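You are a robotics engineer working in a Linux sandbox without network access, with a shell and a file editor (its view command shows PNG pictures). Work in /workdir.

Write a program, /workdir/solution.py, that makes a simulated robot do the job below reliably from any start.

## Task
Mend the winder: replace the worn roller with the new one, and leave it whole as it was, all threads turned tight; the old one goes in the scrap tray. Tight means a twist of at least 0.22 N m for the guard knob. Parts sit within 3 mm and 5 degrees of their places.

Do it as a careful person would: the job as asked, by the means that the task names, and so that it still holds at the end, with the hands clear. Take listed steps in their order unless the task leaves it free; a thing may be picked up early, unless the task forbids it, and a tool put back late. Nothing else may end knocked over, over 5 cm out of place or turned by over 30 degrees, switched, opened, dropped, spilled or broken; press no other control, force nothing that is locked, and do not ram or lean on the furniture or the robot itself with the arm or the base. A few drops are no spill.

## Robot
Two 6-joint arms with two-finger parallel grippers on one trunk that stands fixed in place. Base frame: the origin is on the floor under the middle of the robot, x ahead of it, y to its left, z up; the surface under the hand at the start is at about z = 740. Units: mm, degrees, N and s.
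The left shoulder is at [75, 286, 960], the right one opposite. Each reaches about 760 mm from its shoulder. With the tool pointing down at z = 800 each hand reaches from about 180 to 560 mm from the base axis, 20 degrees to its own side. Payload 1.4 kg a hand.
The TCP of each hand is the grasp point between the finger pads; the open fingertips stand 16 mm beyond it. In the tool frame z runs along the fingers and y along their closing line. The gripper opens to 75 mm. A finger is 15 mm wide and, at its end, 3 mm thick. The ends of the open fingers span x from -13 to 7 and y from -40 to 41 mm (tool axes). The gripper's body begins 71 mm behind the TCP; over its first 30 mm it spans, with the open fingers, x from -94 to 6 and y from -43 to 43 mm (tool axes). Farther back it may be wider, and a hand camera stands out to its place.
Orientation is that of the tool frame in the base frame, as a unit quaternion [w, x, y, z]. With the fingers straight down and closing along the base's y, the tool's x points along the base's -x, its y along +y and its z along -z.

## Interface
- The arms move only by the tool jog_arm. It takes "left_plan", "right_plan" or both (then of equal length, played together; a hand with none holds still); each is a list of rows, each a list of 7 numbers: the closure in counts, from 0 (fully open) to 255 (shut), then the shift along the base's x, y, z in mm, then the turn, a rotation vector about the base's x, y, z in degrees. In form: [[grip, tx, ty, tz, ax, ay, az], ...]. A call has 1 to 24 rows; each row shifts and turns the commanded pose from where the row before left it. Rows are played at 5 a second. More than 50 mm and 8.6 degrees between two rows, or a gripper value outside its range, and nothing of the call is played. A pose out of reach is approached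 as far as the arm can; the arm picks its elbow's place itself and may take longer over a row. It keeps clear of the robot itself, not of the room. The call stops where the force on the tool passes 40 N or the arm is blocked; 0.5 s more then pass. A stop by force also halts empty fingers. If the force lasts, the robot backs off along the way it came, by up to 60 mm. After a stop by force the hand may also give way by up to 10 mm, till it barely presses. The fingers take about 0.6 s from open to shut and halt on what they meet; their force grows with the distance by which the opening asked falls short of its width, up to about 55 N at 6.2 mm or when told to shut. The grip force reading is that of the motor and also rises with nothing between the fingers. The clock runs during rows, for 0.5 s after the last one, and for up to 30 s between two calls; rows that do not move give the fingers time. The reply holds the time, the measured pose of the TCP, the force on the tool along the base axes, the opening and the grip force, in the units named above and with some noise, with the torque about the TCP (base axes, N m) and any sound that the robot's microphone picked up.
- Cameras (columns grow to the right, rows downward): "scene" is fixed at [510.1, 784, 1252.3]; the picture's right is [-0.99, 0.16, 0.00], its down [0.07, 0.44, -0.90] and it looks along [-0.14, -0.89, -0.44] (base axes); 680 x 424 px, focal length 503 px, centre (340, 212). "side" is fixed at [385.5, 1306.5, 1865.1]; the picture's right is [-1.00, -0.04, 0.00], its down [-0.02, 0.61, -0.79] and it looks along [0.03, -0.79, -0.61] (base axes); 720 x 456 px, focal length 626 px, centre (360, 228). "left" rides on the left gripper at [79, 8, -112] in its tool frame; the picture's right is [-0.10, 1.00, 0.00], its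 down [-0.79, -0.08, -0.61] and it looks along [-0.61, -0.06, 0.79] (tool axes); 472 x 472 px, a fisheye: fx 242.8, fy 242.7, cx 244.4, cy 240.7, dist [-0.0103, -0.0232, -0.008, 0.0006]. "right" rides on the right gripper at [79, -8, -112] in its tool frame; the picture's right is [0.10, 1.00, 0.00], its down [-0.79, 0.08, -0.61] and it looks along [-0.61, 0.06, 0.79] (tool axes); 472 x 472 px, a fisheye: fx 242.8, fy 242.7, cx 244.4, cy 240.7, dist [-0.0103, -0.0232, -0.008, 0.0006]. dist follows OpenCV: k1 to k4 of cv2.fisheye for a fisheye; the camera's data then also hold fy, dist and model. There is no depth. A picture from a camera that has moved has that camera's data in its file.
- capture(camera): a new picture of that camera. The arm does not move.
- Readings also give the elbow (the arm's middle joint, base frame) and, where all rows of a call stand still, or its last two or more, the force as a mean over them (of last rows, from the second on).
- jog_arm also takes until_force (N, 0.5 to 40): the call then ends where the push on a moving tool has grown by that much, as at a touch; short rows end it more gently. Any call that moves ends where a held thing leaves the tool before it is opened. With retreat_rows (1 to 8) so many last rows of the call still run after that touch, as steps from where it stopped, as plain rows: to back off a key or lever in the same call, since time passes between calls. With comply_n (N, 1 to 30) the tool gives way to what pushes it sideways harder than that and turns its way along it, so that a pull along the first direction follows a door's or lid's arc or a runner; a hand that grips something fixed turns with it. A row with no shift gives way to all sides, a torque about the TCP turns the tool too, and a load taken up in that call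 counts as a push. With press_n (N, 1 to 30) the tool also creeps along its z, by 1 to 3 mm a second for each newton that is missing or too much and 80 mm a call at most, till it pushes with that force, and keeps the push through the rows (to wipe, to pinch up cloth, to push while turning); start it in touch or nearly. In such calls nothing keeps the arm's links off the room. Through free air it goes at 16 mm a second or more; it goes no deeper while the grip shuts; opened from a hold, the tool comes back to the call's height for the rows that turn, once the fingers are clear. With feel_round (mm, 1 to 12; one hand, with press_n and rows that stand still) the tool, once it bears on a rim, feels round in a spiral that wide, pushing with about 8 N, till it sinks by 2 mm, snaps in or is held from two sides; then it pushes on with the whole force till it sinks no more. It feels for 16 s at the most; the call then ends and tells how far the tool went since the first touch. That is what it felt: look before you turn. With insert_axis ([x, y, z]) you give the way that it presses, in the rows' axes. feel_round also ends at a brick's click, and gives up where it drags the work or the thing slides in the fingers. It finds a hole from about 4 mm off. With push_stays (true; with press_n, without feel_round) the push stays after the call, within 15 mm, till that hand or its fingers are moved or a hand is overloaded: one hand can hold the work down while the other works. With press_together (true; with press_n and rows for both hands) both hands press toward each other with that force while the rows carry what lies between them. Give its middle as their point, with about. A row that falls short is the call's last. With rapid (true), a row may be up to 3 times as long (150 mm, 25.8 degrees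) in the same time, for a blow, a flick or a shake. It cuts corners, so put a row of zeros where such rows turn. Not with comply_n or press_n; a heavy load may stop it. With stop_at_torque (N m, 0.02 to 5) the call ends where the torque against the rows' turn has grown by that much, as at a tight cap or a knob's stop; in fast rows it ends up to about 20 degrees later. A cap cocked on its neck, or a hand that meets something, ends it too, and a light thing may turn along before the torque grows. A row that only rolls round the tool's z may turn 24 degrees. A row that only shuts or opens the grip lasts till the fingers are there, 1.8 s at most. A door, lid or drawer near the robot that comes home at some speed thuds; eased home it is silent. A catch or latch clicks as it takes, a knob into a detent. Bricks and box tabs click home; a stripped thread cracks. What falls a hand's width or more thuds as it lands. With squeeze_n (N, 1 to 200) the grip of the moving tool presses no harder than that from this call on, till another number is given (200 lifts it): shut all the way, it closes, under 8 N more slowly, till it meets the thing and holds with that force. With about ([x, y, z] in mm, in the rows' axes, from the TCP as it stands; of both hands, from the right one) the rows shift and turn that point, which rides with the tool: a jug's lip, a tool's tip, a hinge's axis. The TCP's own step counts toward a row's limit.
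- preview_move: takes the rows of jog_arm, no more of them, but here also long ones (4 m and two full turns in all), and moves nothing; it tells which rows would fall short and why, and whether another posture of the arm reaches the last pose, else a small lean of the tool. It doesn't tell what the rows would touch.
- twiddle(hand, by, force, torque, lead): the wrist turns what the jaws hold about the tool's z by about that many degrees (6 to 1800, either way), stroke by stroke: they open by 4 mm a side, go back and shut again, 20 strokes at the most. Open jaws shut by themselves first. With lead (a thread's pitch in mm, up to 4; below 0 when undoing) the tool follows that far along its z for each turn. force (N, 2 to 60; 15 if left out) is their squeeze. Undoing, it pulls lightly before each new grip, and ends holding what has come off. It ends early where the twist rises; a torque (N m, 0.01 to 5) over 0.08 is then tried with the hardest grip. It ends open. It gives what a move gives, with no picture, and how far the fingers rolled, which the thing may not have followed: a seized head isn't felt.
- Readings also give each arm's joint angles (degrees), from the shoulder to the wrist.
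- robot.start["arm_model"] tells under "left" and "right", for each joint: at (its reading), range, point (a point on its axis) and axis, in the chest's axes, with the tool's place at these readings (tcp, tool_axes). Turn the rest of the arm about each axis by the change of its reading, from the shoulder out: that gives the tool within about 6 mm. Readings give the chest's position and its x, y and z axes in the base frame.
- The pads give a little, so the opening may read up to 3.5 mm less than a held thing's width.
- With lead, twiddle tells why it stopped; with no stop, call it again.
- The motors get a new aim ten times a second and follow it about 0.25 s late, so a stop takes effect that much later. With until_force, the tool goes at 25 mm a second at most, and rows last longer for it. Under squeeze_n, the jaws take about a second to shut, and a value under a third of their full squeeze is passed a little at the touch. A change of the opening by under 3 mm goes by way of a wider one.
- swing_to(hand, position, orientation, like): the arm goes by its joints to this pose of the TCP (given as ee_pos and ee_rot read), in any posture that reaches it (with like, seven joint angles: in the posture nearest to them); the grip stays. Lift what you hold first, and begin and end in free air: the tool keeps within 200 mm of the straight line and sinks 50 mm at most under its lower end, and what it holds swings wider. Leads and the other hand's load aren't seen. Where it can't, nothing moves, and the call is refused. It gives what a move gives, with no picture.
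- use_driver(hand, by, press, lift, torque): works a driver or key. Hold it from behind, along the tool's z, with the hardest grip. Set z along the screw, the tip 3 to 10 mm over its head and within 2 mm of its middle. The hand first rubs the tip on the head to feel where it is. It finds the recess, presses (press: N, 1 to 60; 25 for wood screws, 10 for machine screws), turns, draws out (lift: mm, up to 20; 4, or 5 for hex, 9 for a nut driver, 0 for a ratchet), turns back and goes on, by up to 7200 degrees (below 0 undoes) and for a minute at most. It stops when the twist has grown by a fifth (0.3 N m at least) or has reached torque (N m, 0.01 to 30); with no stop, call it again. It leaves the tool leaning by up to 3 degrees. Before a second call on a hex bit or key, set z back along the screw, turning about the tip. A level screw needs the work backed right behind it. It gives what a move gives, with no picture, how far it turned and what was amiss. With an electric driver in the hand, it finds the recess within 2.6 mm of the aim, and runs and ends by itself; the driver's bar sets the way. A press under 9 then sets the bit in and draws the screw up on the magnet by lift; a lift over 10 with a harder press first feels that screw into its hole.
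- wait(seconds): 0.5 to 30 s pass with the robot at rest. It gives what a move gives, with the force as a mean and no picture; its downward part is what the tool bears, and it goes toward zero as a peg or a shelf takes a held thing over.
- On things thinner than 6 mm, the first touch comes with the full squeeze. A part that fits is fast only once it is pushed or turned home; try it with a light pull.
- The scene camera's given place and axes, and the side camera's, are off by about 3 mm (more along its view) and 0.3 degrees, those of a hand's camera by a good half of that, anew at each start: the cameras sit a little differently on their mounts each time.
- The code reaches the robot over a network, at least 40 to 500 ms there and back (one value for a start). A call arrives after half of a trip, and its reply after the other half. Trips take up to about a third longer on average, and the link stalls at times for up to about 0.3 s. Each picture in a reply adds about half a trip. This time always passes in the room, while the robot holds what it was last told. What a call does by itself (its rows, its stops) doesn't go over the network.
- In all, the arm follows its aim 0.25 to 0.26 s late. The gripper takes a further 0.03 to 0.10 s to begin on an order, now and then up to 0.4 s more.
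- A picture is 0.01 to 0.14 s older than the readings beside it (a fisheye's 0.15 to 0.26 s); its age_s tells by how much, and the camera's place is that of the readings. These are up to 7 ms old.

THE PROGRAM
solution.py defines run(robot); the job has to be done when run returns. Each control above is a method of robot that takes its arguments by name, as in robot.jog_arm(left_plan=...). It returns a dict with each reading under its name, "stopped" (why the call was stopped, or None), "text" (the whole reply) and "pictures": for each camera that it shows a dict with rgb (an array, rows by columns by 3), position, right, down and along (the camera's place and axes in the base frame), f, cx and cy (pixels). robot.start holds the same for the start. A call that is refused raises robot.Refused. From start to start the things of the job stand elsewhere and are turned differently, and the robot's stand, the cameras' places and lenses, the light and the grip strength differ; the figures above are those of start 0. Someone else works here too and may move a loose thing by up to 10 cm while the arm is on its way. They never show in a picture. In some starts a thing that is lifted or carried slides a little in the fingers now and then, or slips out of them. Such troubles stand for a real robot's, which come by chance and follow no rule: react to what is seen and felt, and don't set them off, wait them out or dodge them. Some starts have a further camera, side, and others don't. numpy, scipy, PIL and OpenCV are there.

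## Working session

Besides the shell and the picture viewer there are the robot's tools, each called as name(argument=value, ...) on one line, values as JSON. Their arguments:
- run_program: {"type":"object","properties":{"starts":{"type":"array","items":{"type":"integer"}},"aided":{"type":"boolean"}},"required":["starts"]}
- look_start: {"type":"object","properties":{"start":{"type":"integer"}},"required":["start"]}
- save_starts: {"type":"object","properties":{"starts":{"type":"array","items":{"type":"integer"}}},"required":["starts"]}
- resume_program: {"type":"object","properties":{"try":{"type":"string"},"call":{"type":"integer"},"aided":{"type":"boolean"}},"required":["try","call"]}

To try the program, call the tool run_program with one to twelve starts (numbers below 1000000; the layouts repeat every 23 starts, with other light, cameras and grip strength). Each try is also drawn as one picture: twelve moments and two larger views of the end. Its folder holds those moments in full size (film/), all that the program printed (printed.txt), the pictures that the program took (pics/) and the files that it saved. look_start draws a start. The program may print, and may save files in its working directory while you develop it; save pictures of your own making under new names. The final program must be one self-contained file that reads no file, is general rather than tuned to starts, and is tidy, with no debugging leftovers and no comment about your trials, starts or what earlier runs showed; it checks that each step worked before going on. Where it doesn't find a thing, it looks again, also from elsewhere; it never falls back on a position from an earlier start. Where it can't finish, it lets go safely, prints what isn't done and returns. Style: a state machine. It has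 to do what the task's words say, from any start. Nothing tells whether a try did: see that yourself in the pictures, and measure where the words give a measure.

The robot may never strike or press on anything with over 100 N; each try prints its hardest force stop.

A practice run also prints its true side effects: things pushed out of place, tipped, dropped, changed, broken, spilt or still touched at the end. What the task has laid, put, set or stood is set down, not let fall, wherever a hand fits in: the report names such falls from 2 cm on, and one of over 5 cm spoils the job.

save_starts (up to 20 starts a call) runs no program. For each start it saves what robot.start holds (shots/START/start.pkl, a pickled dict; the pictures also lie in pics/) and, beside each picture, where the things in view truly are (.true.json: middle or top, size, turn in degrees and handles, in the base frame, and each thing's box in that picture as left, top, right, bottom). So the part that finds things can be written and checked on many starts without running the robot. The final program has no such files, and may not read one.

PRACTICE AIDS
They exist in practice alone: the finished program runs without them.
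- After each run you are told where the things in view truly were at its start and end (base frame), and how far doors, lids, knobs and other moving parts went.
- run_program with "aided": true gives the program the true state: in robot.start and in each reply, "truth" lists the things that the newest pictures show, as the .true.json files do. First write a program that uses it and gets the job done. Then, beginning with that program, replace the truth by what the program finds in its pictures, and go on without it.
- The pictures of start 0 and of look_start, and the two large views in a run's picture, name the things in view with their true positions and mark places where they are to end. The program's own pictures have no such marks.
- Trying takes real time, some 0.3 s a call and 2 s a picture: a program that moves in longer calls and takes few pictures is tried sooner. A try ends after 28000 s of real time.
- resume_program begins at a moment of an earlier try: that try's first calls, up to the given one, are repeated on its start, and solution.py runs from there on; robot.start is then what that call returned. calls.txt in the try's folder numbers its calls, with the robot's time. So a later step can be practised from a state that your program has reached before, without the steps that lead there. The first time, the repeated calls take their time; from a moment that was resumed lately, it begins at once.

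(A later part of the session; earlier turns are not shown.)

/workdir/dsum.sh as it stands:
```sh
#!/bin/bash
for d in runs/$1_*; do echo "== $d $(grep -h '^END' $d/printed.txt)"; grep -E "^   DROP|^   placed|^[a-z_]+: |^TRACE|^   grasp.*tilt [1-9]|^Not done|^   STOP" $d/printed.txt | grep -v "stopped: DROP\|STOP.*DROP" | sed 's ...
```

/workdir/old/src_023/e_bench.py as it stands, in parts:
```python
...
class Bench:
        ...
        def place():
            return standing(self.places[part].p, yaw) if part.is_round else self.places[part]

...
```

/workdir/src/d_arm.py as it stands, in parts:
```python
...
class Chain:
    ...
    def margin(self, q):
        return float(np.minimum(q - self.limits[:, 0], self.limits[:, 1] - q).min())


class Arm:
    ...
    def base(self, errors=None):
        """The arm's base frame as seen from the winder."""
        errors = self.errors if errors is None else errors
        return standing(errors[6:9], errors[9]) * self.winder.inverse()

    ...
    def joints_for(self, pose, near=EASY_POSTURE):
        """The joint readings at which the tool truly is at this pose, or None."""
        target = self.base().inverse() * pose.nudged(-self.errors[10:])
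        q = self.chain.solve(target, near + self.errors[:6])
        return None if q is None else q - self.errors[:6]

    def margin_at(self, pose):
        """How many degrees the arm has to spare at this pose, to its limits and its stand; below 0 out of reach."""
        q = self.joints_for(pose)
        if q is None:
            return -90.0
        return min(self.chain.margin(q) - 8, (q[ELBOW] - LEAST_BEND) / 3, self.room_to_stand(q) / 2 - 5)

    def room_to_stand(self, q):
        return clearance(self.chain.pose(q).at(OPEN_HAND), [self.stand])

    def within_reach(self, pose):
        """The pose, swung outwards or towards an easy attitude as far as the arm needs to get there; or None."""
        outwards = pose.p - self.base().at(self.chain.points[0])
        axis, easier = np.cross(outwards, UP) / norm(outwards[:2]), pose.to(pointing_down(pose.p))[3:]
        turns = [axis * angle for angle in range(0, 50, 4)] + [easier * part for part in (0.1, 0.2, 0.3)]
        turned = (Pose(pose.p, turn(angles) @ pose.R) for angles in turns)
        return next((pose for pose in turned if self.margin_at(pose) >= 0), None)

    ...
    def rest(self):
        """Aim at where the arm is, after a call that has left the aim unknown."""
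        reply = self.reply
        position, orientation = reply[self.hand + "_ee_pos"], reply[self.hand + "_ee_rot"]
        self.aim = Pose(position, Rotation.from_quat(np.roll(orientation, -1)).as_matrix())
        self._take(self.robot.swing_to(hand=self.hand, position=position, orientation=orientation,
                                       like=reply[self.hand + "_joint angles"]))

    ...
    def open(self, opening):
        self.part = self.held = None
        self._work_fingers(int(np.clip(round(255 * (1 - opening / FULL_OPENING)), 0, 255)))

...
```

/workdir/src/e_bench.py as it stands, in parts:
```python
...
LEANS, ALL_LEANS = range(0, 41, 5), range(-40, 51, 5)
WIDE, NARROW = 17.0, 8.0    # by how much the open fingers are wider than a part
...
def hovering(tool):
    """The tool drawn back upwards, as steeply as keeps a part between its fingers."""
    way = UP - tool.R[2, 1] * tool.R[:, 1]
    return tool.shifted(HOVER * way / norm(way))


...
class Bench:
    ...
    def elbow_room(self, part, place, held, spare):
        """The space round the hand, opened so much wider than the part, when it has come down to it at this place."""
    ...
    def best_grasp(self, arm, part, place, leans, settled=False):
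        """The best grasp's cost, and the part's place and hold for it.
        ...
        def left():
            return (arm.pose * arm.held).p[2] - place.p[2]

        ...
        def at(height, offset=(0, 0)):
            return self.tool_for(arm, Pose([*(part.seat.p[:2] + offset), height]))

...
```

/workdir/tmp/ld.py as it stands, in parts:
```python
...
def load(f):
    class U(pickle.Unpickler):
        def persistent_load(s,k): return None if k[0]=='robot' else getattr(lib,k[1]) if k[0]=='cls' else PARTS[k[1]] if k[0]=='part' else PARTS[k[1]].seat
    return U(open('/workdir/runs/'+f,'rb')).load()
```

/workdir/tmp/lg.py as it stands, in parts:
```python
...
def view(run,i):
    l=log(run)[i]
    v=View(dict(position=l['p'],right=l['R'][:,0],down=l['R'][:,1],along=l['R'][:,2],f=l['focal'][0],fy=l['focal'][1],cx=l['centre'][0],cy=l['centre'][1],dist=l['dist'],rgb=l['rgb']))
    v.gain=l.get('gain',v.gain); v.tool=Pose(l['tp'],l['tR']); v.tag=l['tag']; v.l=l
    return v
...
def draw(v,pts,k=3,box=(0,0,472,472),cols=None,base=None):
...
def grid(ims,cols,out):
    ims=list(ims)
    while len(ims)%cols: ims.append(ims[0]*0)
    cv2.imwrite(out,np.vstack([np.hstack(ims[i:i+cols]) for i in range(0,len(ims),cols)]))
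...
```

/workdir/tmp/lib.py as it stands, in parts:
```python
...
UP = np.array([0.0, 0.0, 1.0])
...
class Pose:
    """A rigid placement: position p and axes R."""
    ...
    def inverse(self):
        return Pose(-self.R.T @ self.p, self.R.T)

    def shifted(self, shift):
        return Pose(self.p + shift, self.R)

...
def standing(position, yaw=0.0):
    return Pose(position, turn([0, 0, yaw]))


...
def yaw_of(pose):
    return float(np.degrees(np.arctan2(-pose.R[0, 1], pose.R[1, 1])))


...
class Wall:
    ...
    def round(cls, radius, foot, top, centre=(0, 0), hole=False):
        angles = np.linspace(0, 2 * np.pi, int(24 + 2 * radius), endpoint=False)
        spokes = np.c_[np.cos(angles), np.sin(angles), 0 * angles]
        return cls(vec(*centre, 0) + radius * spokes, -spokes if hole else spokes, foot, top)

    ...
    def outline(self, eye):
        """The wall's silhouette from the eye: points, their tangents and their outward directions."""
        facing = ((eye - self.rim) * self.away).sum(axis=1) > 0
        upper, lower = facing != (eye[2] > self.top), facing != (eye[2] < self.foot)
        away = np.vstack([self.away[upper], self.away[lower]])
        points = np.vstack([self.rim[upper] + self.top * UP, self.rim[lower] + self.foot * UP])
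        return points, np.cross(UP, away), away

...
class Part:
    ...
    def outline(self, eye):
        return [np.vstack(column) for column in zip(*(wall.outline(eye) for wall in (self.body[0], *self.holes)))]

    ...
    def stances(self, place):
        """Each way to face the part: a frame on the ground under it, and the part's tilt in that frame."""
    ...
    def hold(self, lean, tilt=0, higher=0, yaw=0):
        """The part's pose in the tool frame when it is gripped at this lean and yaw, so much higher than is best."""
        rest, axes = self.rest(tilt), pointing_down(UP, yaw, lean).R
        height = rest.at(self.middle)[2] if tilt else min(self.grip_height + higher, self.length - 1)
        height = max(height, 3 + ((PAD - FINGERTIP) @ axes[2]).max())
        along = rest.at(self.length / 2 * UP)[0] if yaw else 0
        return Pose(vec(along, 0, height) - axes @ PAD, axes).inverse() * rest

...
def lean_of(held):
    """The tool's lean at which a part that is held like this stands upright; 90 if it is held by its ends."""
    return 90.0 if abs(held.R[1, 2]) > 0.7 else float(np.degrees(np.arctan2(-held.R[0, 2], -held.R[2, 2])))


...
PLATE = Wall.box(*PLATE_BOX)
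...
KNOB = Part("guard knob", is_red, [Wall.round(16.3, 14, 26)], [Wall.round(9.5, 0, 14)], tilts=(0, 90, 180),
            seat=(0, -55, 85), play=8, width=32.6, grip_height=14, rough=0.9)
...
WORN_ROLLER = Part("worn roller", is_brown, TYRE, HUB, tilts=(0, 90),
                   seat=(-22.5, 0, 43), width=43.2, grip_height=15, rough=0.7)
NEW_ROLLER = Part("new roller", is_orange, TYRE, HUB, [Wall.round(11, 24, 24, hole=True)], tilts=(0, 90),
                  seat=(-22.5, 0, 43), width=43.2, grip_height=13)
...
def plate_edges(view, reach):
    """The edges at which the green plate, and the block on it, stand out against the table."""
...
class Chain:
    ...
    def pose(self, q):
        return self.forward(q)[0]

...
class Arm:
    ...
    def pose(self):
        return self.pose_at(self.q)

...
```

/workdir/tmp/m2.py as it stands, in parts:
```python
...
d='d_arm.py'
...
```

View /workdir/tmp/a.png

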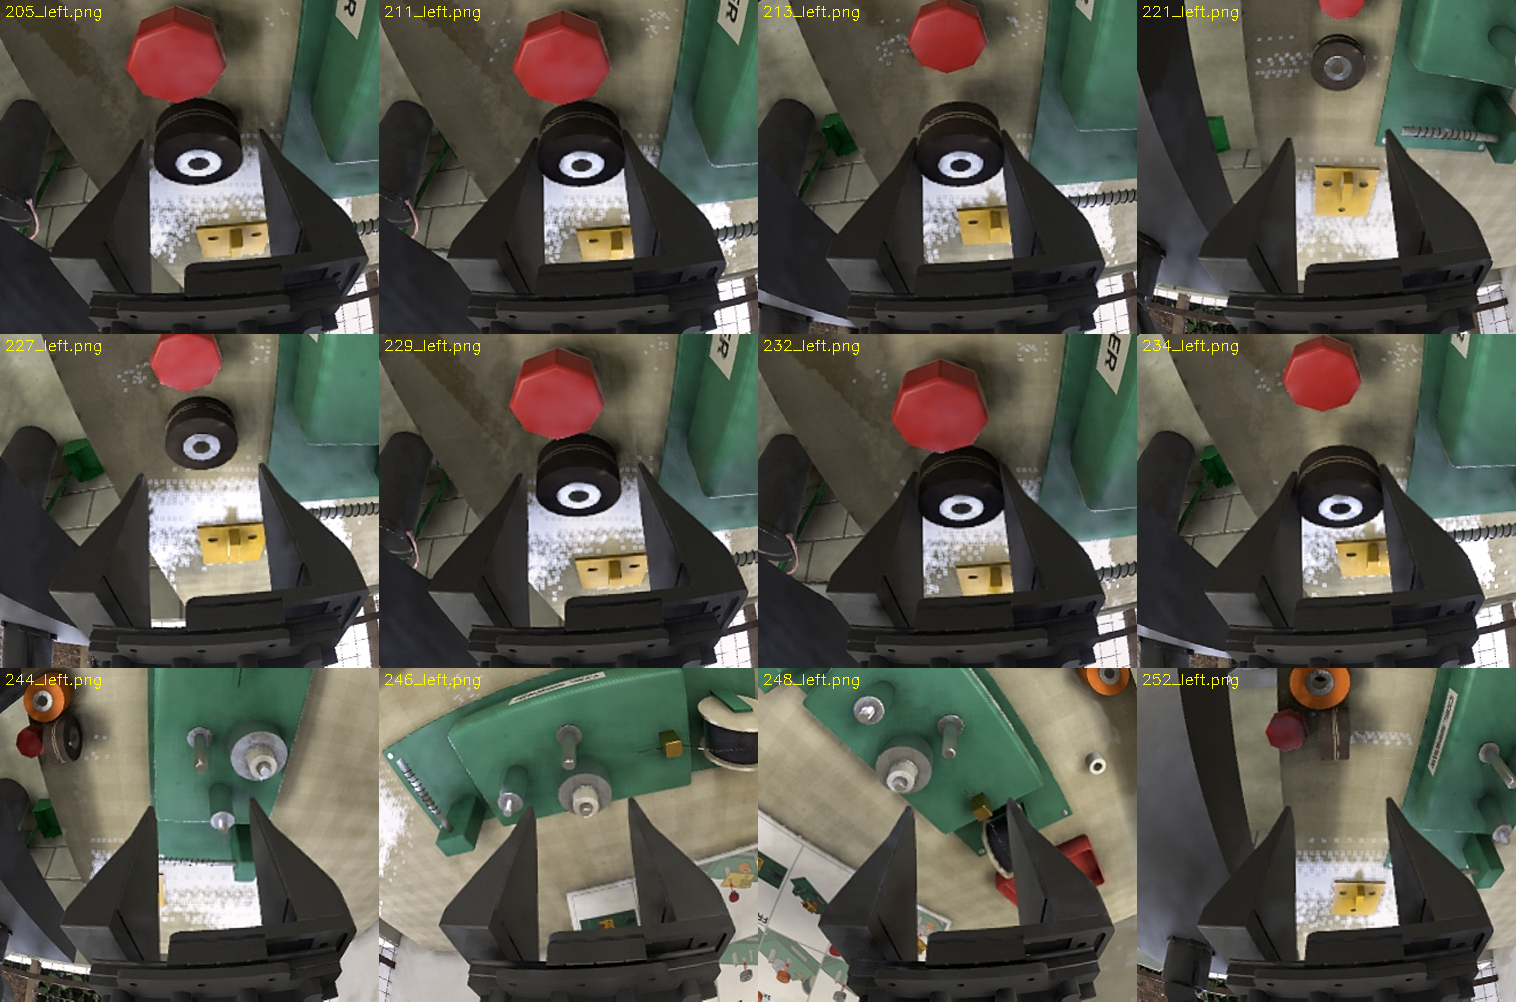

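```bash
cd /workdir && sed -n '/STATE scrap_worn/,/STATE fit_guard/p' runs/046_start8/printed.txt | cut -c1-110 | grep -v "placed\|over" | awk '/STATE fit_new/{s=1} /STATE fit_collar/{s=0} !s' | head -64
```

```text
STATE scrap_worn_roller call 156 t 382.3
  pic 30 call 163 l n 45 d 14.4 at [-135.9 -101.1   62.6] -90
  pic 31 call 166 l n 31 d 0.5 at [-125.1 -121.2   65.6] -90
  pic 32 call 168 l n 37 d 0.7 at [-125.2 -131.3   32.6] -90
   between worn roller 0.38 0.65
scrap_worn_roller: the fingers have missed the worn roller
  pic 33 call 180 l n 118 d 10.3 at [-122.1 -132.1  119.8] -80
  pic 34 call 182 l n 186 d 3.6 at [-133.7 -123.7  123.4] -10
STATE scrap_worn_roller call 182 t 432.6
  pic 35 call 185 l n 56 d 3.2 at [-119.3 -103.3   62.2] -90
  pic 36 call 187 l n 31 d 1.8 at [-126.3 -103.9   20.8] -90
   between worn roller 0.32 0.31
scrap_worn_roller: the worn roller is not between the fingers
  pic 37 call 192 l n 135 d 1.4 at [-121.2 -116.1  128.6] -80
  pic 38 call 194 l n 214 d 1.2 at [-122.4 -114.1  128.8] -10
STATE scrap_worn_roller call 194 t 455.9
  pic 39 call 197 l n 42 d 1.6 at [-119.7 -106.7   66.5] -100
  pic 40 call 200 l n 87 d 0.8 at [-124.1 -107.9   66.2] -70
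  pic 41 call 202 l n 53 d 0.8 at [-123.7 -108.9   24.6] -70
   between worn roller 0.65 0.64
  pic 42 call 205 l n 52 d 0.1 at [-123.9 -107.5   21.3] -70
   grasp worn roller 0.43 [-0.6  -1.37 -0.    0.    0.   -0.  ] lean 20 tilt 0 gap 43.0
  pic 43 call 207 l n 88 d 0.4 at [-124.6 -105.    47.4] -70
   hold worn roller [0.63 0.63 0.27 0.21] [ 0.28 -0.27 -0.93  1.78  0.6  -0.  ]
  pic 44 call 211 l n 107 d 3.4 at [ -6.6 291.4  81. ] 0
   hold worn roller [0.86 0.87 0.34 0.3 ] [ 0.12  0.47 -0.82 -0.2   1.48 -0.  ]
  pic 45 call 212 l n 110 d 0.5 at [ -6.7 291.2  80.5] 0
   lowered 0 [-1.62  0.65 -1.2 ]
  pic 46 call 218 l n 95 d 0.4 at [ -4.1 294.2  69.4] 0
STATE fit_collar call 254 t 562.2
  pic 57 call 259 r n 115 d 3.3 at [-119.4  124.5   62.6] 70
  pic 58 call 261 r n 55 d 0.6 at [-116.5  127.7   26.6] 70
   between collar 0.39 0.28
fit_collar: the collar is not between the fingers
  pic 59 call 266 r n 126 d 1.0 at [-116.5  128.4  131. ] 80
  pic 60 call 268 r n 150 d 2.5 at [-119.9  128.7  128.7] 10
  pic 61 call 270 r n 104 d 1.3 at [-117.3  127.7  129.5] -48
STATE fit_collar call 270 t 590.7
  pic 62 call 274 r n 81 d 4.2 at [-114.6  124.    61.4] 100
  pic 63 call 276 r n 47 d 0.6 at [-116.4  126.6   24.8] 100
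   between collar 0.36 0.29
fit_collar: the collar is not between the fingers
  pic 64 call 281 r n 124 d 2.2 at [-118.2  129.8  129.8] 81
  pic 65 call 283 r n 144 d 1.4 at [-121.1  127.6  126.4] 10
  pic 66 call 285 r n 104 d 1.3 at [-116.2  127.6  127.4] -48
STATE fit_collar call 285 t 620.9
  pic 67 call 289 r n 74 d 1.7 at [-118.9  121.6   62.9] 70
  pic 68 call 291 r n 154 d 2.2 at [-118.8  128.9  177.1] 0
  pic 69 call 294 r n 63 d 1.6 at [-117.2  126.4   63.5] -50
  pic 70 call 296 r n 61 d 0.6 at [-117.9  129.5   25.8] -51
   between collar 0.75 0.61
  pic 71 call 299 r n 52 d 0.6 at [-119.5  127.8   20.8] -51
   grasp collar 0.52 [ 0.01 -0.21  0.   -0.    0.   -0.  ] lean 0 tilt 0 gap 18.8
  pic 72 call 301 r n 59 d 0.5 at [-117.7  128.9   50.7] -51
   hold collar [0.58 0.58 0.25 0.25] [-0.07  0.05  0.15 -0.06  0.04  0.  ]
  pic 73 call 304 r n 199 d 3.0 at [-27.7   3.2 124.4] -1
   hold collar [0.6  0.59 0.59 0.34] [-0.17  0.08 -0.68 -0.07 -0.03 -0.  ]
  pic 74 call 306 r n 185 d 0.4 at [-23.1   1.6 115.3] 0
   in [-23.29  -0.41  84.34] [-0.6, -0.4, 1.8]
  pic 75 call 312 r n 176 d 0.6 at [-25.3  -0.3 105.2] 0
   rests 2.5
  pic 76 call 314 r n 200 d 0.4 at [-25.6  -0.4 118.6] 0
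   hold collar [0.56 0.56 0.56 0.33] [-0.09  0.15 -0.27 -0.12 -0.01  0.  ]
  pic 77 call 316 r n 179 d 0.7 at [-21.2   2.  111.6] -1
```

```bash
cd /workdir && cat > tmp/pe.py <<'E'
from lg import *
import sys
run=sys.argv[1]; ims=[]
for i in map(int,sys.argv[2:]):
    v=view(run,i); p,px,n=plate_edges(v,3)
    im=draw(v,[PLATE.outline(v.pose.p)[0],px],k=0.95,box=(20,0,472,380))
    cv2.putText(im,f'{i} n{len(p)}',(3,14),0,.5,(0,255,255)); ims.append(im)
grid(ims,4,'a.png')
E
cd tmp && cat ../src/[a-x]_*.py > lib.py && python3 pe.py 046_start8 30 31 32 33 35 36 40 41 57 58 63 67
```

```text
(no output)
```

View /workdir/tmp/a.png

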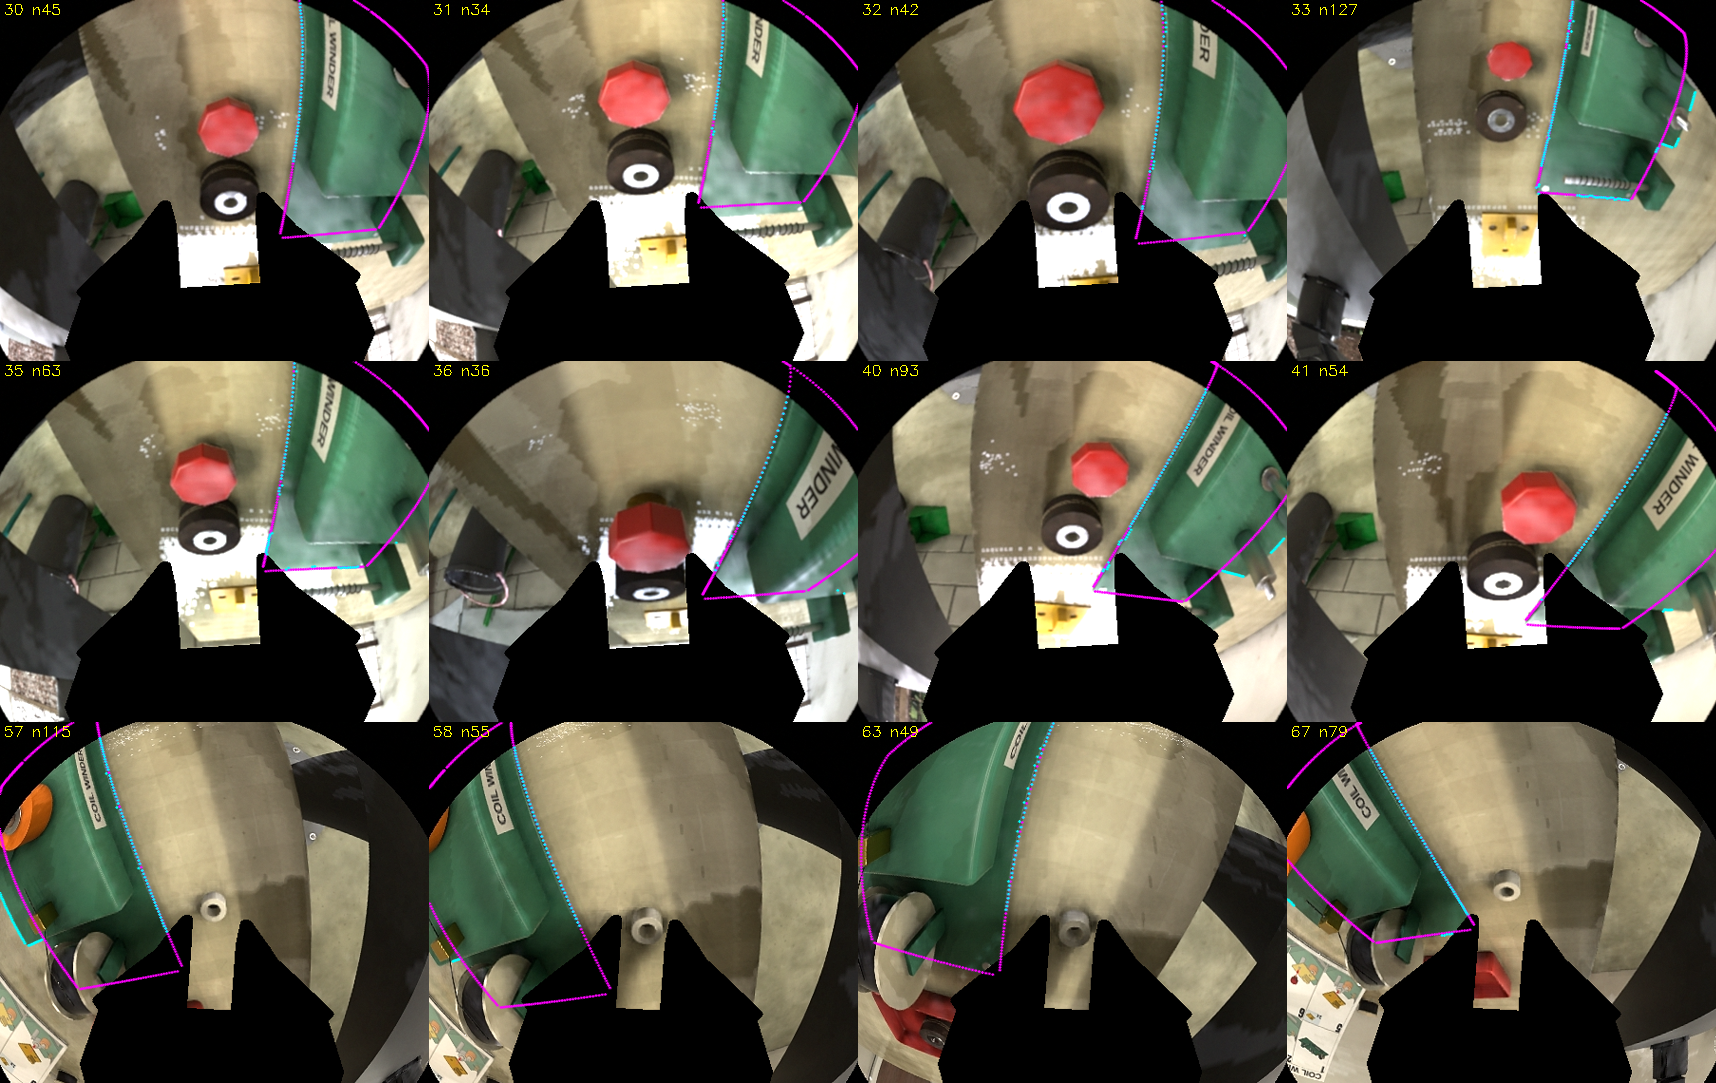

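```bash
cd /workdir/tmp && cat ld.py; cat > an31.py <<'E'
from ld import *
import collections
J=load('046_start31/state_215.pkl')
part=WORN_ROLLER; place=J.places[part]
print(place.at(part.middle),place.R[:,2],{k.name:v.p.round() for k,v in J.places.items()})
for arm in (J.left,J.right):
    ways=[(*st,lean) for st in part.stances(place) for lean in ALL_LEANS]
    opts=[(st*part.rest(t),part.hold(l,t),l,t,0) for st,t,l in ways]+[(st*part.rest(90),part.hold(l,90,0,y),l,t,y) for st,t,l in ways if abs(t-90)<20 for y in (-90,90)]
    res=[]
    for pl,held,l,t,y in opts:
        tool=pl*held.inverse(); q=arm.joints_for(tool)
        if q is None: continue
        res.append((round(min(arm.chain.margin(q)-8,arm.room_to_stand(q)/2-5,J.elbow_room(part,pl,held,NARROW)),1),round(yaw_of(tool)),l,t,y,'joint',round(arm.chain.margin(q)),'stand',round(arm.room_to_stand(q)),'room',round(J.elbow_room(part,pl,held,NARROW),1),arm.within_reach(hovering(tool)) is not None))
    for r in sorted(res,reverse=True)[:6]: print(arm.hand,r)
E
python3 an31.py | sed 's/np.float64//g'; cd ..; python3 - <<'E'
import glob,re,numpy as np
for f in sorted(glob.glob('runs/0[34]*/printed.txt')):
    L=open(f).read().split('\n')
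    for i,l in enumerate(L):
        m=re.match(r'   between (.*?) ([\d.]+) ([\d.]+)',l)
        if m and .35*float(m[2])+.65*float(m[3])<0.42: print(f.split('/')[1],m[1],m[2],m[3],round(.35*float(m[2])+.65*float(m[3]),2),'|',[x.strip()[:50] for x in L[i+1:i+3] if 'pic' not in x[:6] and 'STATE' not in x])
E
```

```text
import lib, pickle
from lib import *
np.set_printoptions(precision=2,suppress=True,linewidth=200)
PARTS={p.name:p for p in (KNOB,GUARD,COLLAR,WORN_ROLLER,NEW_ROLLER,TRAY)}
def load(f):
    class U(pickle.Unpickler):
        def persistent_load(s,k): return None if k[0]=='robot' else getattr(lib,k[1]) if k[0]=='cls' else PARTS[k[1]] if k[0]=='part' else PARTS[k[1]].seat
    return U(open('/workdir/runs/'+f,'rb')).load()
030_start39 collar 0.39 0.36 0.37 | ['grasp collar 0.39 [ 3.54  6.43  0.   -0.    0.   -']
030_start54 collar 0.45 0.37 0.4 | ['grasp collar 0.34 [-2.94  0.69 -0.    0.    0.    ']
033_start6 guard 0.07 0.13 0.11 | ['fit_guard: the guard is not between the fingers']
035_start2 collar 0.0 0.01 0.01 | ['fit_collar: the collar is not between the fingers']
035_start21 collar 0.3 0.21 0.24 | ['fit_collar: the collar is not between the fingers']
035_start21 collar 0.32 0.16 0.22 | ['fit_collar: the collar is not between the fingers']
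035_start8 collar 0.45 0.4 0.42 | ['grasp collar 0.26 [ 1.19  0.38  0.   -0.    0.   -']
036_start3 guard 0.39 0.22 0.28 | ['take_off_guard: the guard is not between the finge']
036_start3 guard 0.4 0.21 0.28 | ['take_off_guard: the guard is not between the finge']
036_start3 guard 0.44 0.2 0.28 | ['take_off_guard: the guard is not between the finge', 'Not done: take off guard, take off collar, take of']
040_start3 guard 0.43 0.28 0.33 | ['take_off_guard: the guard is not between the finge']
044_start100 worn roller 0.12 0.5 0.37 | ['grasp worn roller 0.22 [-0.12 -0.47  0.    0.    0']
044_start77 worn roller 0.18 0.49 0.38 | ['grasp worn roller 0.24 [ 0.12  7.66 -0.    0.    0']
046_start77 collar 0.45 0.4 0.42 | ['grasp collar 0.42 [-0.14  0.62 -0.   -0.   -0.    ']
046_start8 worn roller 0.32 0.31 0.31 | ['scrap_worn_roller: the worn roller is not between ']
046_start8 collar 0.39 0.28 0.32 | ['fit_collar: the collar is not between the fingers']
046_start8 collar 0.36 0.29 0.31 | ['fit_collar: the collar is not between the fingers']Traceback (most recent call last):
  File "/workdir/tmp/an31.py", line 4, in <module>
    part=WORN_ROLLER; place=J.places[part]
                            ^^^^^^^^
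AttributeError: 'tuple' object has no attribute 'places'
```

```bash
cd /workdir/tmp && sed -i "s/^J=load('046_start31\/state_215.pkl')/J=[x for x in load('046_start31\/state_215.pkl') if hasattr(x,'places')][0]/" an31.py && python3 an31.py | sed 's/np.float64//g'; cat dev.py | cut -c1-220
```

```text
[-151.37  -11.04   22.  ] [ 1.    0.07 -0.  ] {'scrap tray': array([  1., 291.,  -0.]), 'new roller': array([-165.,   32.,   -0.]), 'guard knob': array([-121.,  -49.,   -0.]), 'guard': array([ -96., -269.,    0.]), 'collar': array([-120.,  130.,    0.]), 'worn roller': array([-163.,  -12.,   22.])}
left (-6.4, 4, -25, 90, 0, 'joint', 30, 'stand', 39, 'room', -6.4, True)
left (-6.4, 4, -25, -90, 0, 'joint', 30, 'stand', 39, 'room', -6.4, True)
left (-6.5, 4, -15, 90, 0, 'joint', 38, 'stand', 26, 'room', -6.5, True)
left (-6.5, 4, -15, -90, 0, 'joint', 38, 'stand', 26, 'room', -6.5, True)
left (-6.5, 4, -20, 90, 0, 'joint', 34, 'stand', 32, 'room', -6.5, True)
left (-6.5, 4, -20, -90, 0, 'joint', 34, 'stand', 32, 'room', -6.5, True)
right (-1.8, 94, 50, 90, 90, 'joint', 19, 'stand', 6, 'room', 5.1, False)
right (-1.8, 94, 50, 90, -90, 'joint', 19, 'stand', 6, 'room', 5.1, False)
right (-2.0, 94, 45, 90, 90, 'joint', 22, 'stand', 6, 'room', 6.6, False)
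right (-2.0, 94, 45, 90, -90, 'joint', 22, 'stand', 6, 'room', 6.6, False)
right (-2.2, 94, 40, 90, 90, 'joint', 25, 'stand', 6, 'room', 8.3, False)
right (-2.2, 94, 40, 90, -90, 'joint', 25, 'stand', 6, 'room', 8.3, False)


# ======== DEV
import pickle, sys, types, traceback
np.set_printoptions(precision=2,suppress=True,linewidth=160)
LOG=[]; MOVES=[]; CALLS=[]; PLAYS=[]
PARTS={p.name:p for p in (KNOB,GUARD,COLLAR,WORN_ROLLER,NEW_ROLLER,TRAY)}
class Proxy:
    def __init__(s,robot,n=0): s.r=robot; s.n=n; s.start=robot.start; s.Refused=robot.Refused; s.t=robot.start.get('t',0); s.truth=None; s.state=''
    def __getattr__(s,name):
        f=getattr(s.r,name)
        def call(**k):
            r=f(**k); s.n+=1; s.t=r.get('t',s.t)
            if name=='capture': s.truth=r.get('truth')
            else: CALLS.append((s.n,s.state,name,k,{a:b for a,b in r.items() if a!='pictures'}))
            if r.get('stopped'): print('   STOP',s.n,r['stopped'])
            extra=[l[:300] for l in r['text'].split('\n') if l.strip() and not l.startswith(('left_','right_','chest','t:'))]
            extra=[l for l in extra if not l.startswith(QUIET)]
            if extra and name!='capture': print('   TEXT',s.n,extra)
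            return r
        return call
_capture,_locate,_learn=Arm.capture,Arm.locate,Arm._learn
def locate(arm,v):
    p0=arm.pose; n=_locate(arm,v); t=arm.pose; R=arm.robot
    LOG.append(dict(tag=f'{R.state} {sys._getframe(2).f_code.co_name}',n=n,call=R.n,t=R.t,hand=arm.hand,rgb=v.rgb.astype(np.uint8),gain=v.gain,p=v.pose.p,R=v.pose.R,focal=v.focal,centre=v.centre,dist=v.dist,q=arm.q,gap=a
    print(f'  pic {len(LOG)-1} call {R.n} {arm.hand[0]} n {n} d {norm(p0.to(t)[:3]):.1f} at',t.p.round(1),round(yaw_of(t)))
    return n
def learn(arm,wanted,ways):
    MOVES.append((arm.hand,sys._getframe(1).f_code.co_name,wanted,arm.q,ways,arm.lag.copy(),arm.sag.copy())); _learn(arm,wanted,ways)
_play=Arm.play
def play(arm,path,**o):
    q0=arm.q; r=_play(arm,path,**o)
    PLAYS.append(dict(call=arm.robot.n,hand=arm.hand,who=[sys._getframe(i).f_code.co_name for i in (1,2,3)],q0=q0,path=np.array(path),sag=arm.sag.copy(),lag=arm.lag_at(path[-1]),q=arm.q,part=arm.part and arm.part.name,f=
    return r
Arm.locate,Arm._learn,Arm.play=locate,learn,play
QUIET=('right joints allow','left joints allow','stops so far','stopped in')
class Pk(pickle.Pickler):
    def persistent_id(s,o):
        if isinstance(o,Part): return ('part',o.name)
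        if isinstance(o,Proxy): return ('robot',)
        if isinstance(o,type) and o.__name__ in ('Pose','Arm','Chain','Job','Strokes'): return ('cls',o.__name__)
        for p in PARTS.values():
            if p.seat is not None and o is p.seat: return ('seat',p.name)
    def reducer_override(s,o):
        if type(o).__name__ in ('Pose','Arm','Chain','Job','Strokes'): return object.__new__,(type(o),),o.__dict__
        return NotImplemented
def load(f,robot):
    class U(pickle.Unpickler):
        def persistent_load(s,k): return robot if k[0]=='robot' else globals()[k[1]] if k[0]=='cls' else PARTS[k[1]] if k[0]=='part' else PARTS[k[1]].seat
    return U(open(f,'rb')).load()
def hook(name):
    f=getattr(Job,name)
    def g(job):
        R=job.right.robot; R.state=name
        print(f'STATE {name} call {R.n} t {R.t}')
        try: Pk(open(f'state_{R.n}.pkl','wb')).dump((name,job))
        except Exception as e: print('no pickle')
        if name==STOP: raise SystemExit
        return f(job)
    setattr(Job,name,g)
for _n in list(Job.__dict__):
    if _n in STATES: hook(_n)
RESUME=STOP=MAIN=None
_run=run
def run(robot):
    R=Proxy(robot,RESUME[1] if RESUME else 0)
    try:
        if RESUME:
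            name,job=load(f'/workdir/runs/{RESUME[0]}/state_{RESUME[1]}.pkl',R)
            Job.survey=lambda job: name
            Job.__new__=lambda cls,*a: job
            Job.__init__=lambda *a: None
        if MAIN: MAIN(R)
        else: _run(R)
    except BaseException:
        print("TRACE"," | ".join(l.strip() for l in traceback.format_exc().split("\n") if "File" in l or "Error" in l or "Trouble" in l)[-700:])
    print('END call',R.n,'t',R.t)
    pickle.dump(LOG,open('log.pkl','wb')); pickle.dump(MOVES,open('moves.pkl','wb')); pickle.dump(CALLS,open('calls.pkl','wb')); pickle.dump(PLAYS,open('plays.pkl','wb'))
    print('-'*3000)
```

```bash
cd /workdir/tmp && cat > an_left.py <<'E'
from ld import *
import glob,re
seen=set()
for f in sorted(glob.glob('../runs/0[34]*/printed.txt')):
    run=f.split('/')[2]; s=int(run.split('start')[1])%23
    m=re.search(r'STATE take_off_worn_roller call (\d+)',open(f).read())
    if s in seen or not m: continue
    try: J=load(f'{run}/state_{m[1]}.pkl')[1]
    except Exception as e: continue
    key=tuple((J.right.base().inverse().p[:2]/50).round())
    seen.add(s)
    out=[]
    for yaw in (0,-15,-30):
        best=(-99,None)
        for lean in LEANS:
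            tool=standing(WORN_ROLLER.seat.p,yaw)*WORN_ROLLER.hold(lean).inverse()
            mg=min(J.left.margin_at(tool),J.left.margin_at(tool.shifted(65*UP)))
            if mg>best[0]: best=(round(mg,1),lean)
            if mg>=3: break
        out.append(best)
    c,g=J.best_grasp(J.left,WORN_ROLLER,WORN_ROLLER.seat,LEANS)
    print(s,J.right.base().inverse().p[:2].round(),out,'cost',round(c,1),g and round(lean_of(g[1])))
E
python3 an_left.py | sed 's/np.float64//g'; sed -n '/STATE fit_new_roller/,/STATE fit_collar/p' ../runs/046_start103/printed.txt | cut -c1-100 | grep -v "  pic" | head -40
```

```text
4 [523. -93.] [((5.3), 35), ((5.4), 30), ((7.4), 30)] cost 5.2 35
16 [429. -53.] [((6.0), 15), ((6.8), 15), ((7.2), 15)] cost 1.5 10
20 [419. -45.] [((4.0), 15), ((4.9), 15), ((5.4), 15)] cost 2.2 15
21 [ 398. -150.] [((5.0), 30), ((5.6), 25), ((3.2), 20)] cost 3.8 25
22 [ 432. -152.] [((4.8), 40), ((3.1), 30), ((6.1), 30)] cost 6.0 40
8 [384. -47.] [((7.8), 0), ((6.5), 0), ((5.5), 0)] cost 0.0 0
11 [491. -51.] [((3.2), 20), ((4.9), 20), ((5.8), 20)] cost 3.0 20
12 [497. -44.] [((6.0), 25), ((3.8), 20), ((4.7), 20)] cost 3.1 20
13 [436.   1.] [((6.3), 5), ((5.7), 5), ((5.4), 5)] cost 0.0 0
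14 [491. -48.] [((4.6), 25), ((6.9), 25), ((3.3), 20)] cost 3.8 25
17 [ 476. -155.] [((-2.0), 40), ((5.7), 40), ((4.6), 35)] cost 9.3 40
0 [417. -42.] [((4.7), 15), ((5.6), 15), ((6.1), 15)] cost 2.2 15
1 [ 498. -102.] [((5.2), 35), ((5.3), 30), ((7.3), 30)] cost 5.2 35
2 [431. -96.] [((4.7), 25), ((3.2), 20), ((4.6), 20)] cost 3.8 25
3 [ 430. -151.] [((1.9), 40), ((4.7), 35), ((3.7), 30)] cost 6.8 40
5 [490. -99.] [((6.0), 35), ((5.8), 30), ((7.7), 30)] cost 4.7 30
6 [ 518. -155.] [((-0.2), 40), ((6.7), 40), ((5.8), 35)] cost 8.1 40
7 [ 499. -143.] [(-90.0, 0), ((3.7), 40), ((7.2), 40)] cost inf None
9 [424.   9.] [((6.5), 5), ((6.0), 5), ((5.6), 5)] cost 0.0 0
10 [450.   3.] [((4.6), 5), ((3.9), 5), ((3.6), 5)] cost 0.8 5
18 [ 475. -149.] [(-90.0, 0), ((1.0), 40), ((5.2), 40)] cost inf None
STATE fit_new_roller call 188 t 419.0
   between new roller 0.68 0.86
   grasp new roller 0.63 [ 0.12  0.52  0.   -0.    0.   -0.  ] lean 25 tilt 0 gap 43.4
   hold new roller [0.78 0.82 0.38 0.31] [ 0.17 -1.2  -1.47  1.01  0.15 -0.  ]
   hold new roller [0.84 0.86 0.9  0.35] [ 0.93  0.01 -2.14  0.02  0.05 -0.  ]
   over 87.0 [-21.58   0.93  91.87] [-0.07 -0.35 -0.85 -0.01  0.15 -0.35]
   in [-22.67   0.2   86.86] [-2.3, -1.5, 2.5]
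   rests -0.4
   hold new roller [0.84 0.83 0.86 0.36] [ 0.66  0.08 -2.46 -0.28 -0.07  0.  ]
   over 87.0 [-21.33   1.    91.64] [-0.53 -0.53 -0.68  0.17 -0.35  0.02]
   in [-22.24   0.15  86.45] [-1.9, -2.8, 2.6]
   rests 0.1
   hold new roller [0.84 0.84 0.84 0.36] [ 0.03 -0.01 -1.7   0.08 -0.68  0.  ]
   over 87.0 [-20.8    1.03  92.85] [ 0.54 -0.56 -1.86  0.1  -0.08  0.11]
   in [-22.26   0.05  86.45] [-2.1, -1.2, 1.9]
   rests -0.0
   hold new roller [0.84 0.84 0.85 0.36] [ 0.1   0.03 -1.72  0.02 -0.7   0.  ]
   over 87.0 [-22.77   0.98  91.18] [-0.45 -0.37 -0.18 -0.29 -0.01  0.42]
   in [-23.63  -0.07  86.36] [-2.3, -1.2, 1.3]
   rests 0.1
   hold new roller [0.84 0.84 0.84 0.36] [ 0.22  0.02 -1.8   0.02 -0.63  0.  ]
   over 87.0 [-21.41   1.85  90.63] [-0.45  0.09  0.33  0.17 -0.36  0.29]
   in [-22.37   1.11  86.38] [-3.7, -0.9, 1.0]
   rests -0.0
   hold new roller [0.85 0.84 0.84 0.36] [ 0.04  0.01 -1.68 -0.04 -0.64  0.  ]
   over 87.0 [-21.48  -1.17  91.2 ] [-0.21 -0.05 -0.19  0.54  0.05  0.32]
   in [-22.44  -1.98  86.29] [-1.2, -0.4, 2.0]
   rests -0.1
fit_new_roller: the new roller does not go over its pin
STATE fit_new_roller call 272 t 558.0
   hold new roller [0.81 0.83 0.49 0.35] [ 0.26  0.   -1.67 -0.15  0.07 -0.  ]
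   lowered 0 [-3.22  0.13 -1.11]
   between new roller 0.63 0.88
   grasp new roller 0.66 [ 0.31  0.07 -0.    0.    0.   -0.  ] lean 10 tilt 0 gap 43.5
   hold new roller [0.91 0.91 0.86 0.35] [ 0.57  0.03 -1.56 -0.03  2.67  0.  ]
   hold new roller [0.92 0.91 0.91 0.35] [-0.04  0.02 -1.03  0.12  2.21 -0.  ]
   over 87.0 [-21.7   -0.41  89.88] [0.09 0.69 1.13 0.54 0.18 0.08]
   in [-23.45   0.33  80.24] [-2.9, -1.4, -0.9]
   lowered 0 [-0.28  1.69  0.17]
STATE fit_collar call 306 t 622.0
```

```bash
cd /workdir/tmp && cat > an31b.py <<'E'
from ld import *
J=load('046_start31/state_215.pkl')[1]
J.failed_grasps.clear()
def show(part):
    print(part.name,[(arm.hand,round(c,1),g and (round(yaw_of(g[0]*g[1].inverse())),round(lean_of(g[1])))) for arm in (J.right,J.left) for c,g in [J.best_grasp(arm,part,J.places[part],LEANS)]])
for p in (WORN_ROLLER,NEW_ROLLER,KNOB): show(p)
print('true knob'); J.places[KNOB]=Pose([-189,-11,0])
for p in (WORN_ROLLER,NEW_ROLLER,KNOB): show(p)
n=J.places.pop(NEW_ROLLER); print('without new roller')
for p in (WORN_ROLLER,KNOB): show(p)
J.places[NEW_ROLLER]=n; J.places.pop(KNOB); print('without knob'); show(WORN_ROLLER); show(NEW_ROLLER)
E
python3 an31b.py | sed 's/np.float64//g'; sed -n '/def back_off/,$p' ../src/f_job.py
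```

```text
worn roller [('right', inf, None), ('left', inf, None)]
new roller [('right', inf, None), ('left', inf, None)]
guard knob [('right', 4.0, (-60, 5)), ('left', 2.1, (-70, 0))]
true knob
worn roller [('right', inf, None), ('left', inf, None)]
new roller [('right', inf, None), ('left', inf, None)]
guard knob [('right', inf, None), ('left', inf, None)]
without new roller
worn roller [('right', 100.7, (4, 70)), ('left', 101.0, (4, 70))]
guard knob [('right', 30.6, (0, 0)), ('left', 30.7, (0, 0))]
without knob
worn roller [('right', inf, None), ('left', inf, None)]
new roller [('right', inf, None), ('left', inf, None)]
    def back_off(self):
        arm, part = self.busy, self.busy.part
        clear = min(arm.pose.p[2] + HOVER, LOOKOUT_HEIGHT)
        if part:
            place = arm.pose * arm.held
            arm.shut(SQUEEZE)
            try:
                if self.holds(arm):
                    self.lift(arm, clear)
                    return
            except Trouble:
                pass
            self.places[part] = standing([*place.p[:2], ground_under(place.p, self.grounds(part))], yaw_of(place))
        arm.open(arm.gap + WIDE if arm.grip == 255 and arm.gap > 5 else arm.gap)
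        self.lift(arm, clear)
        arm.open(max(arm.gap, 50))

    def give_up(self, refused):
        """Leave the hands empty and clear, as far as that can be done."""
        for step in (self.back_off, self.empty_hand, self.back_off):
            try:
                step()
            except (Trouble, refused) as trouble:
                print(f"letting go: {trouble}")

    def empty_hand(self):
        arm = self.busy
        if arm.part:
            self.lay_aside(arm, arm.pose.p[:2], arm)


STATES = {    # in their order, each with the part that it handles
    "survey": None, "take_off_knob": KNOB, "take_off_guard": GUARD, "take_off_collar": COLLAR,
    "take_off_worn_roller": WORN_ROLLER, "scrap_worn_roller": WORN_ROLLER, "fit_new_roller": NEW_ROLLER,
    "fit_collar": COLLAR, "fit_guard": GUARD, "fit_knob": KNOB, "tighten_knob": KNOB, "inspect": None,
}


def run(robot):
    job, state, mishaps = Job(robot), "survey", 0
    for _ in range(MOST_STEPS):
        try:
            if mishaps:
                job.recover(STATES[state])
            state, mishaps = getattr(job, state)(), 0
        except (Trouble, robot.Refused) as trouble:
            mishaps += 1
            print(f"{state}: {trouble}")
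        if state == "done":
            print("The winder is mended.")
            return
        if mishaps > MOST_MISHAPS:
            break
    job.give_up(robot.Refused)
    states = list(STATES)
    print("Not done:", ", ".join(states[states.index(state):]).replace("_", " "))
```

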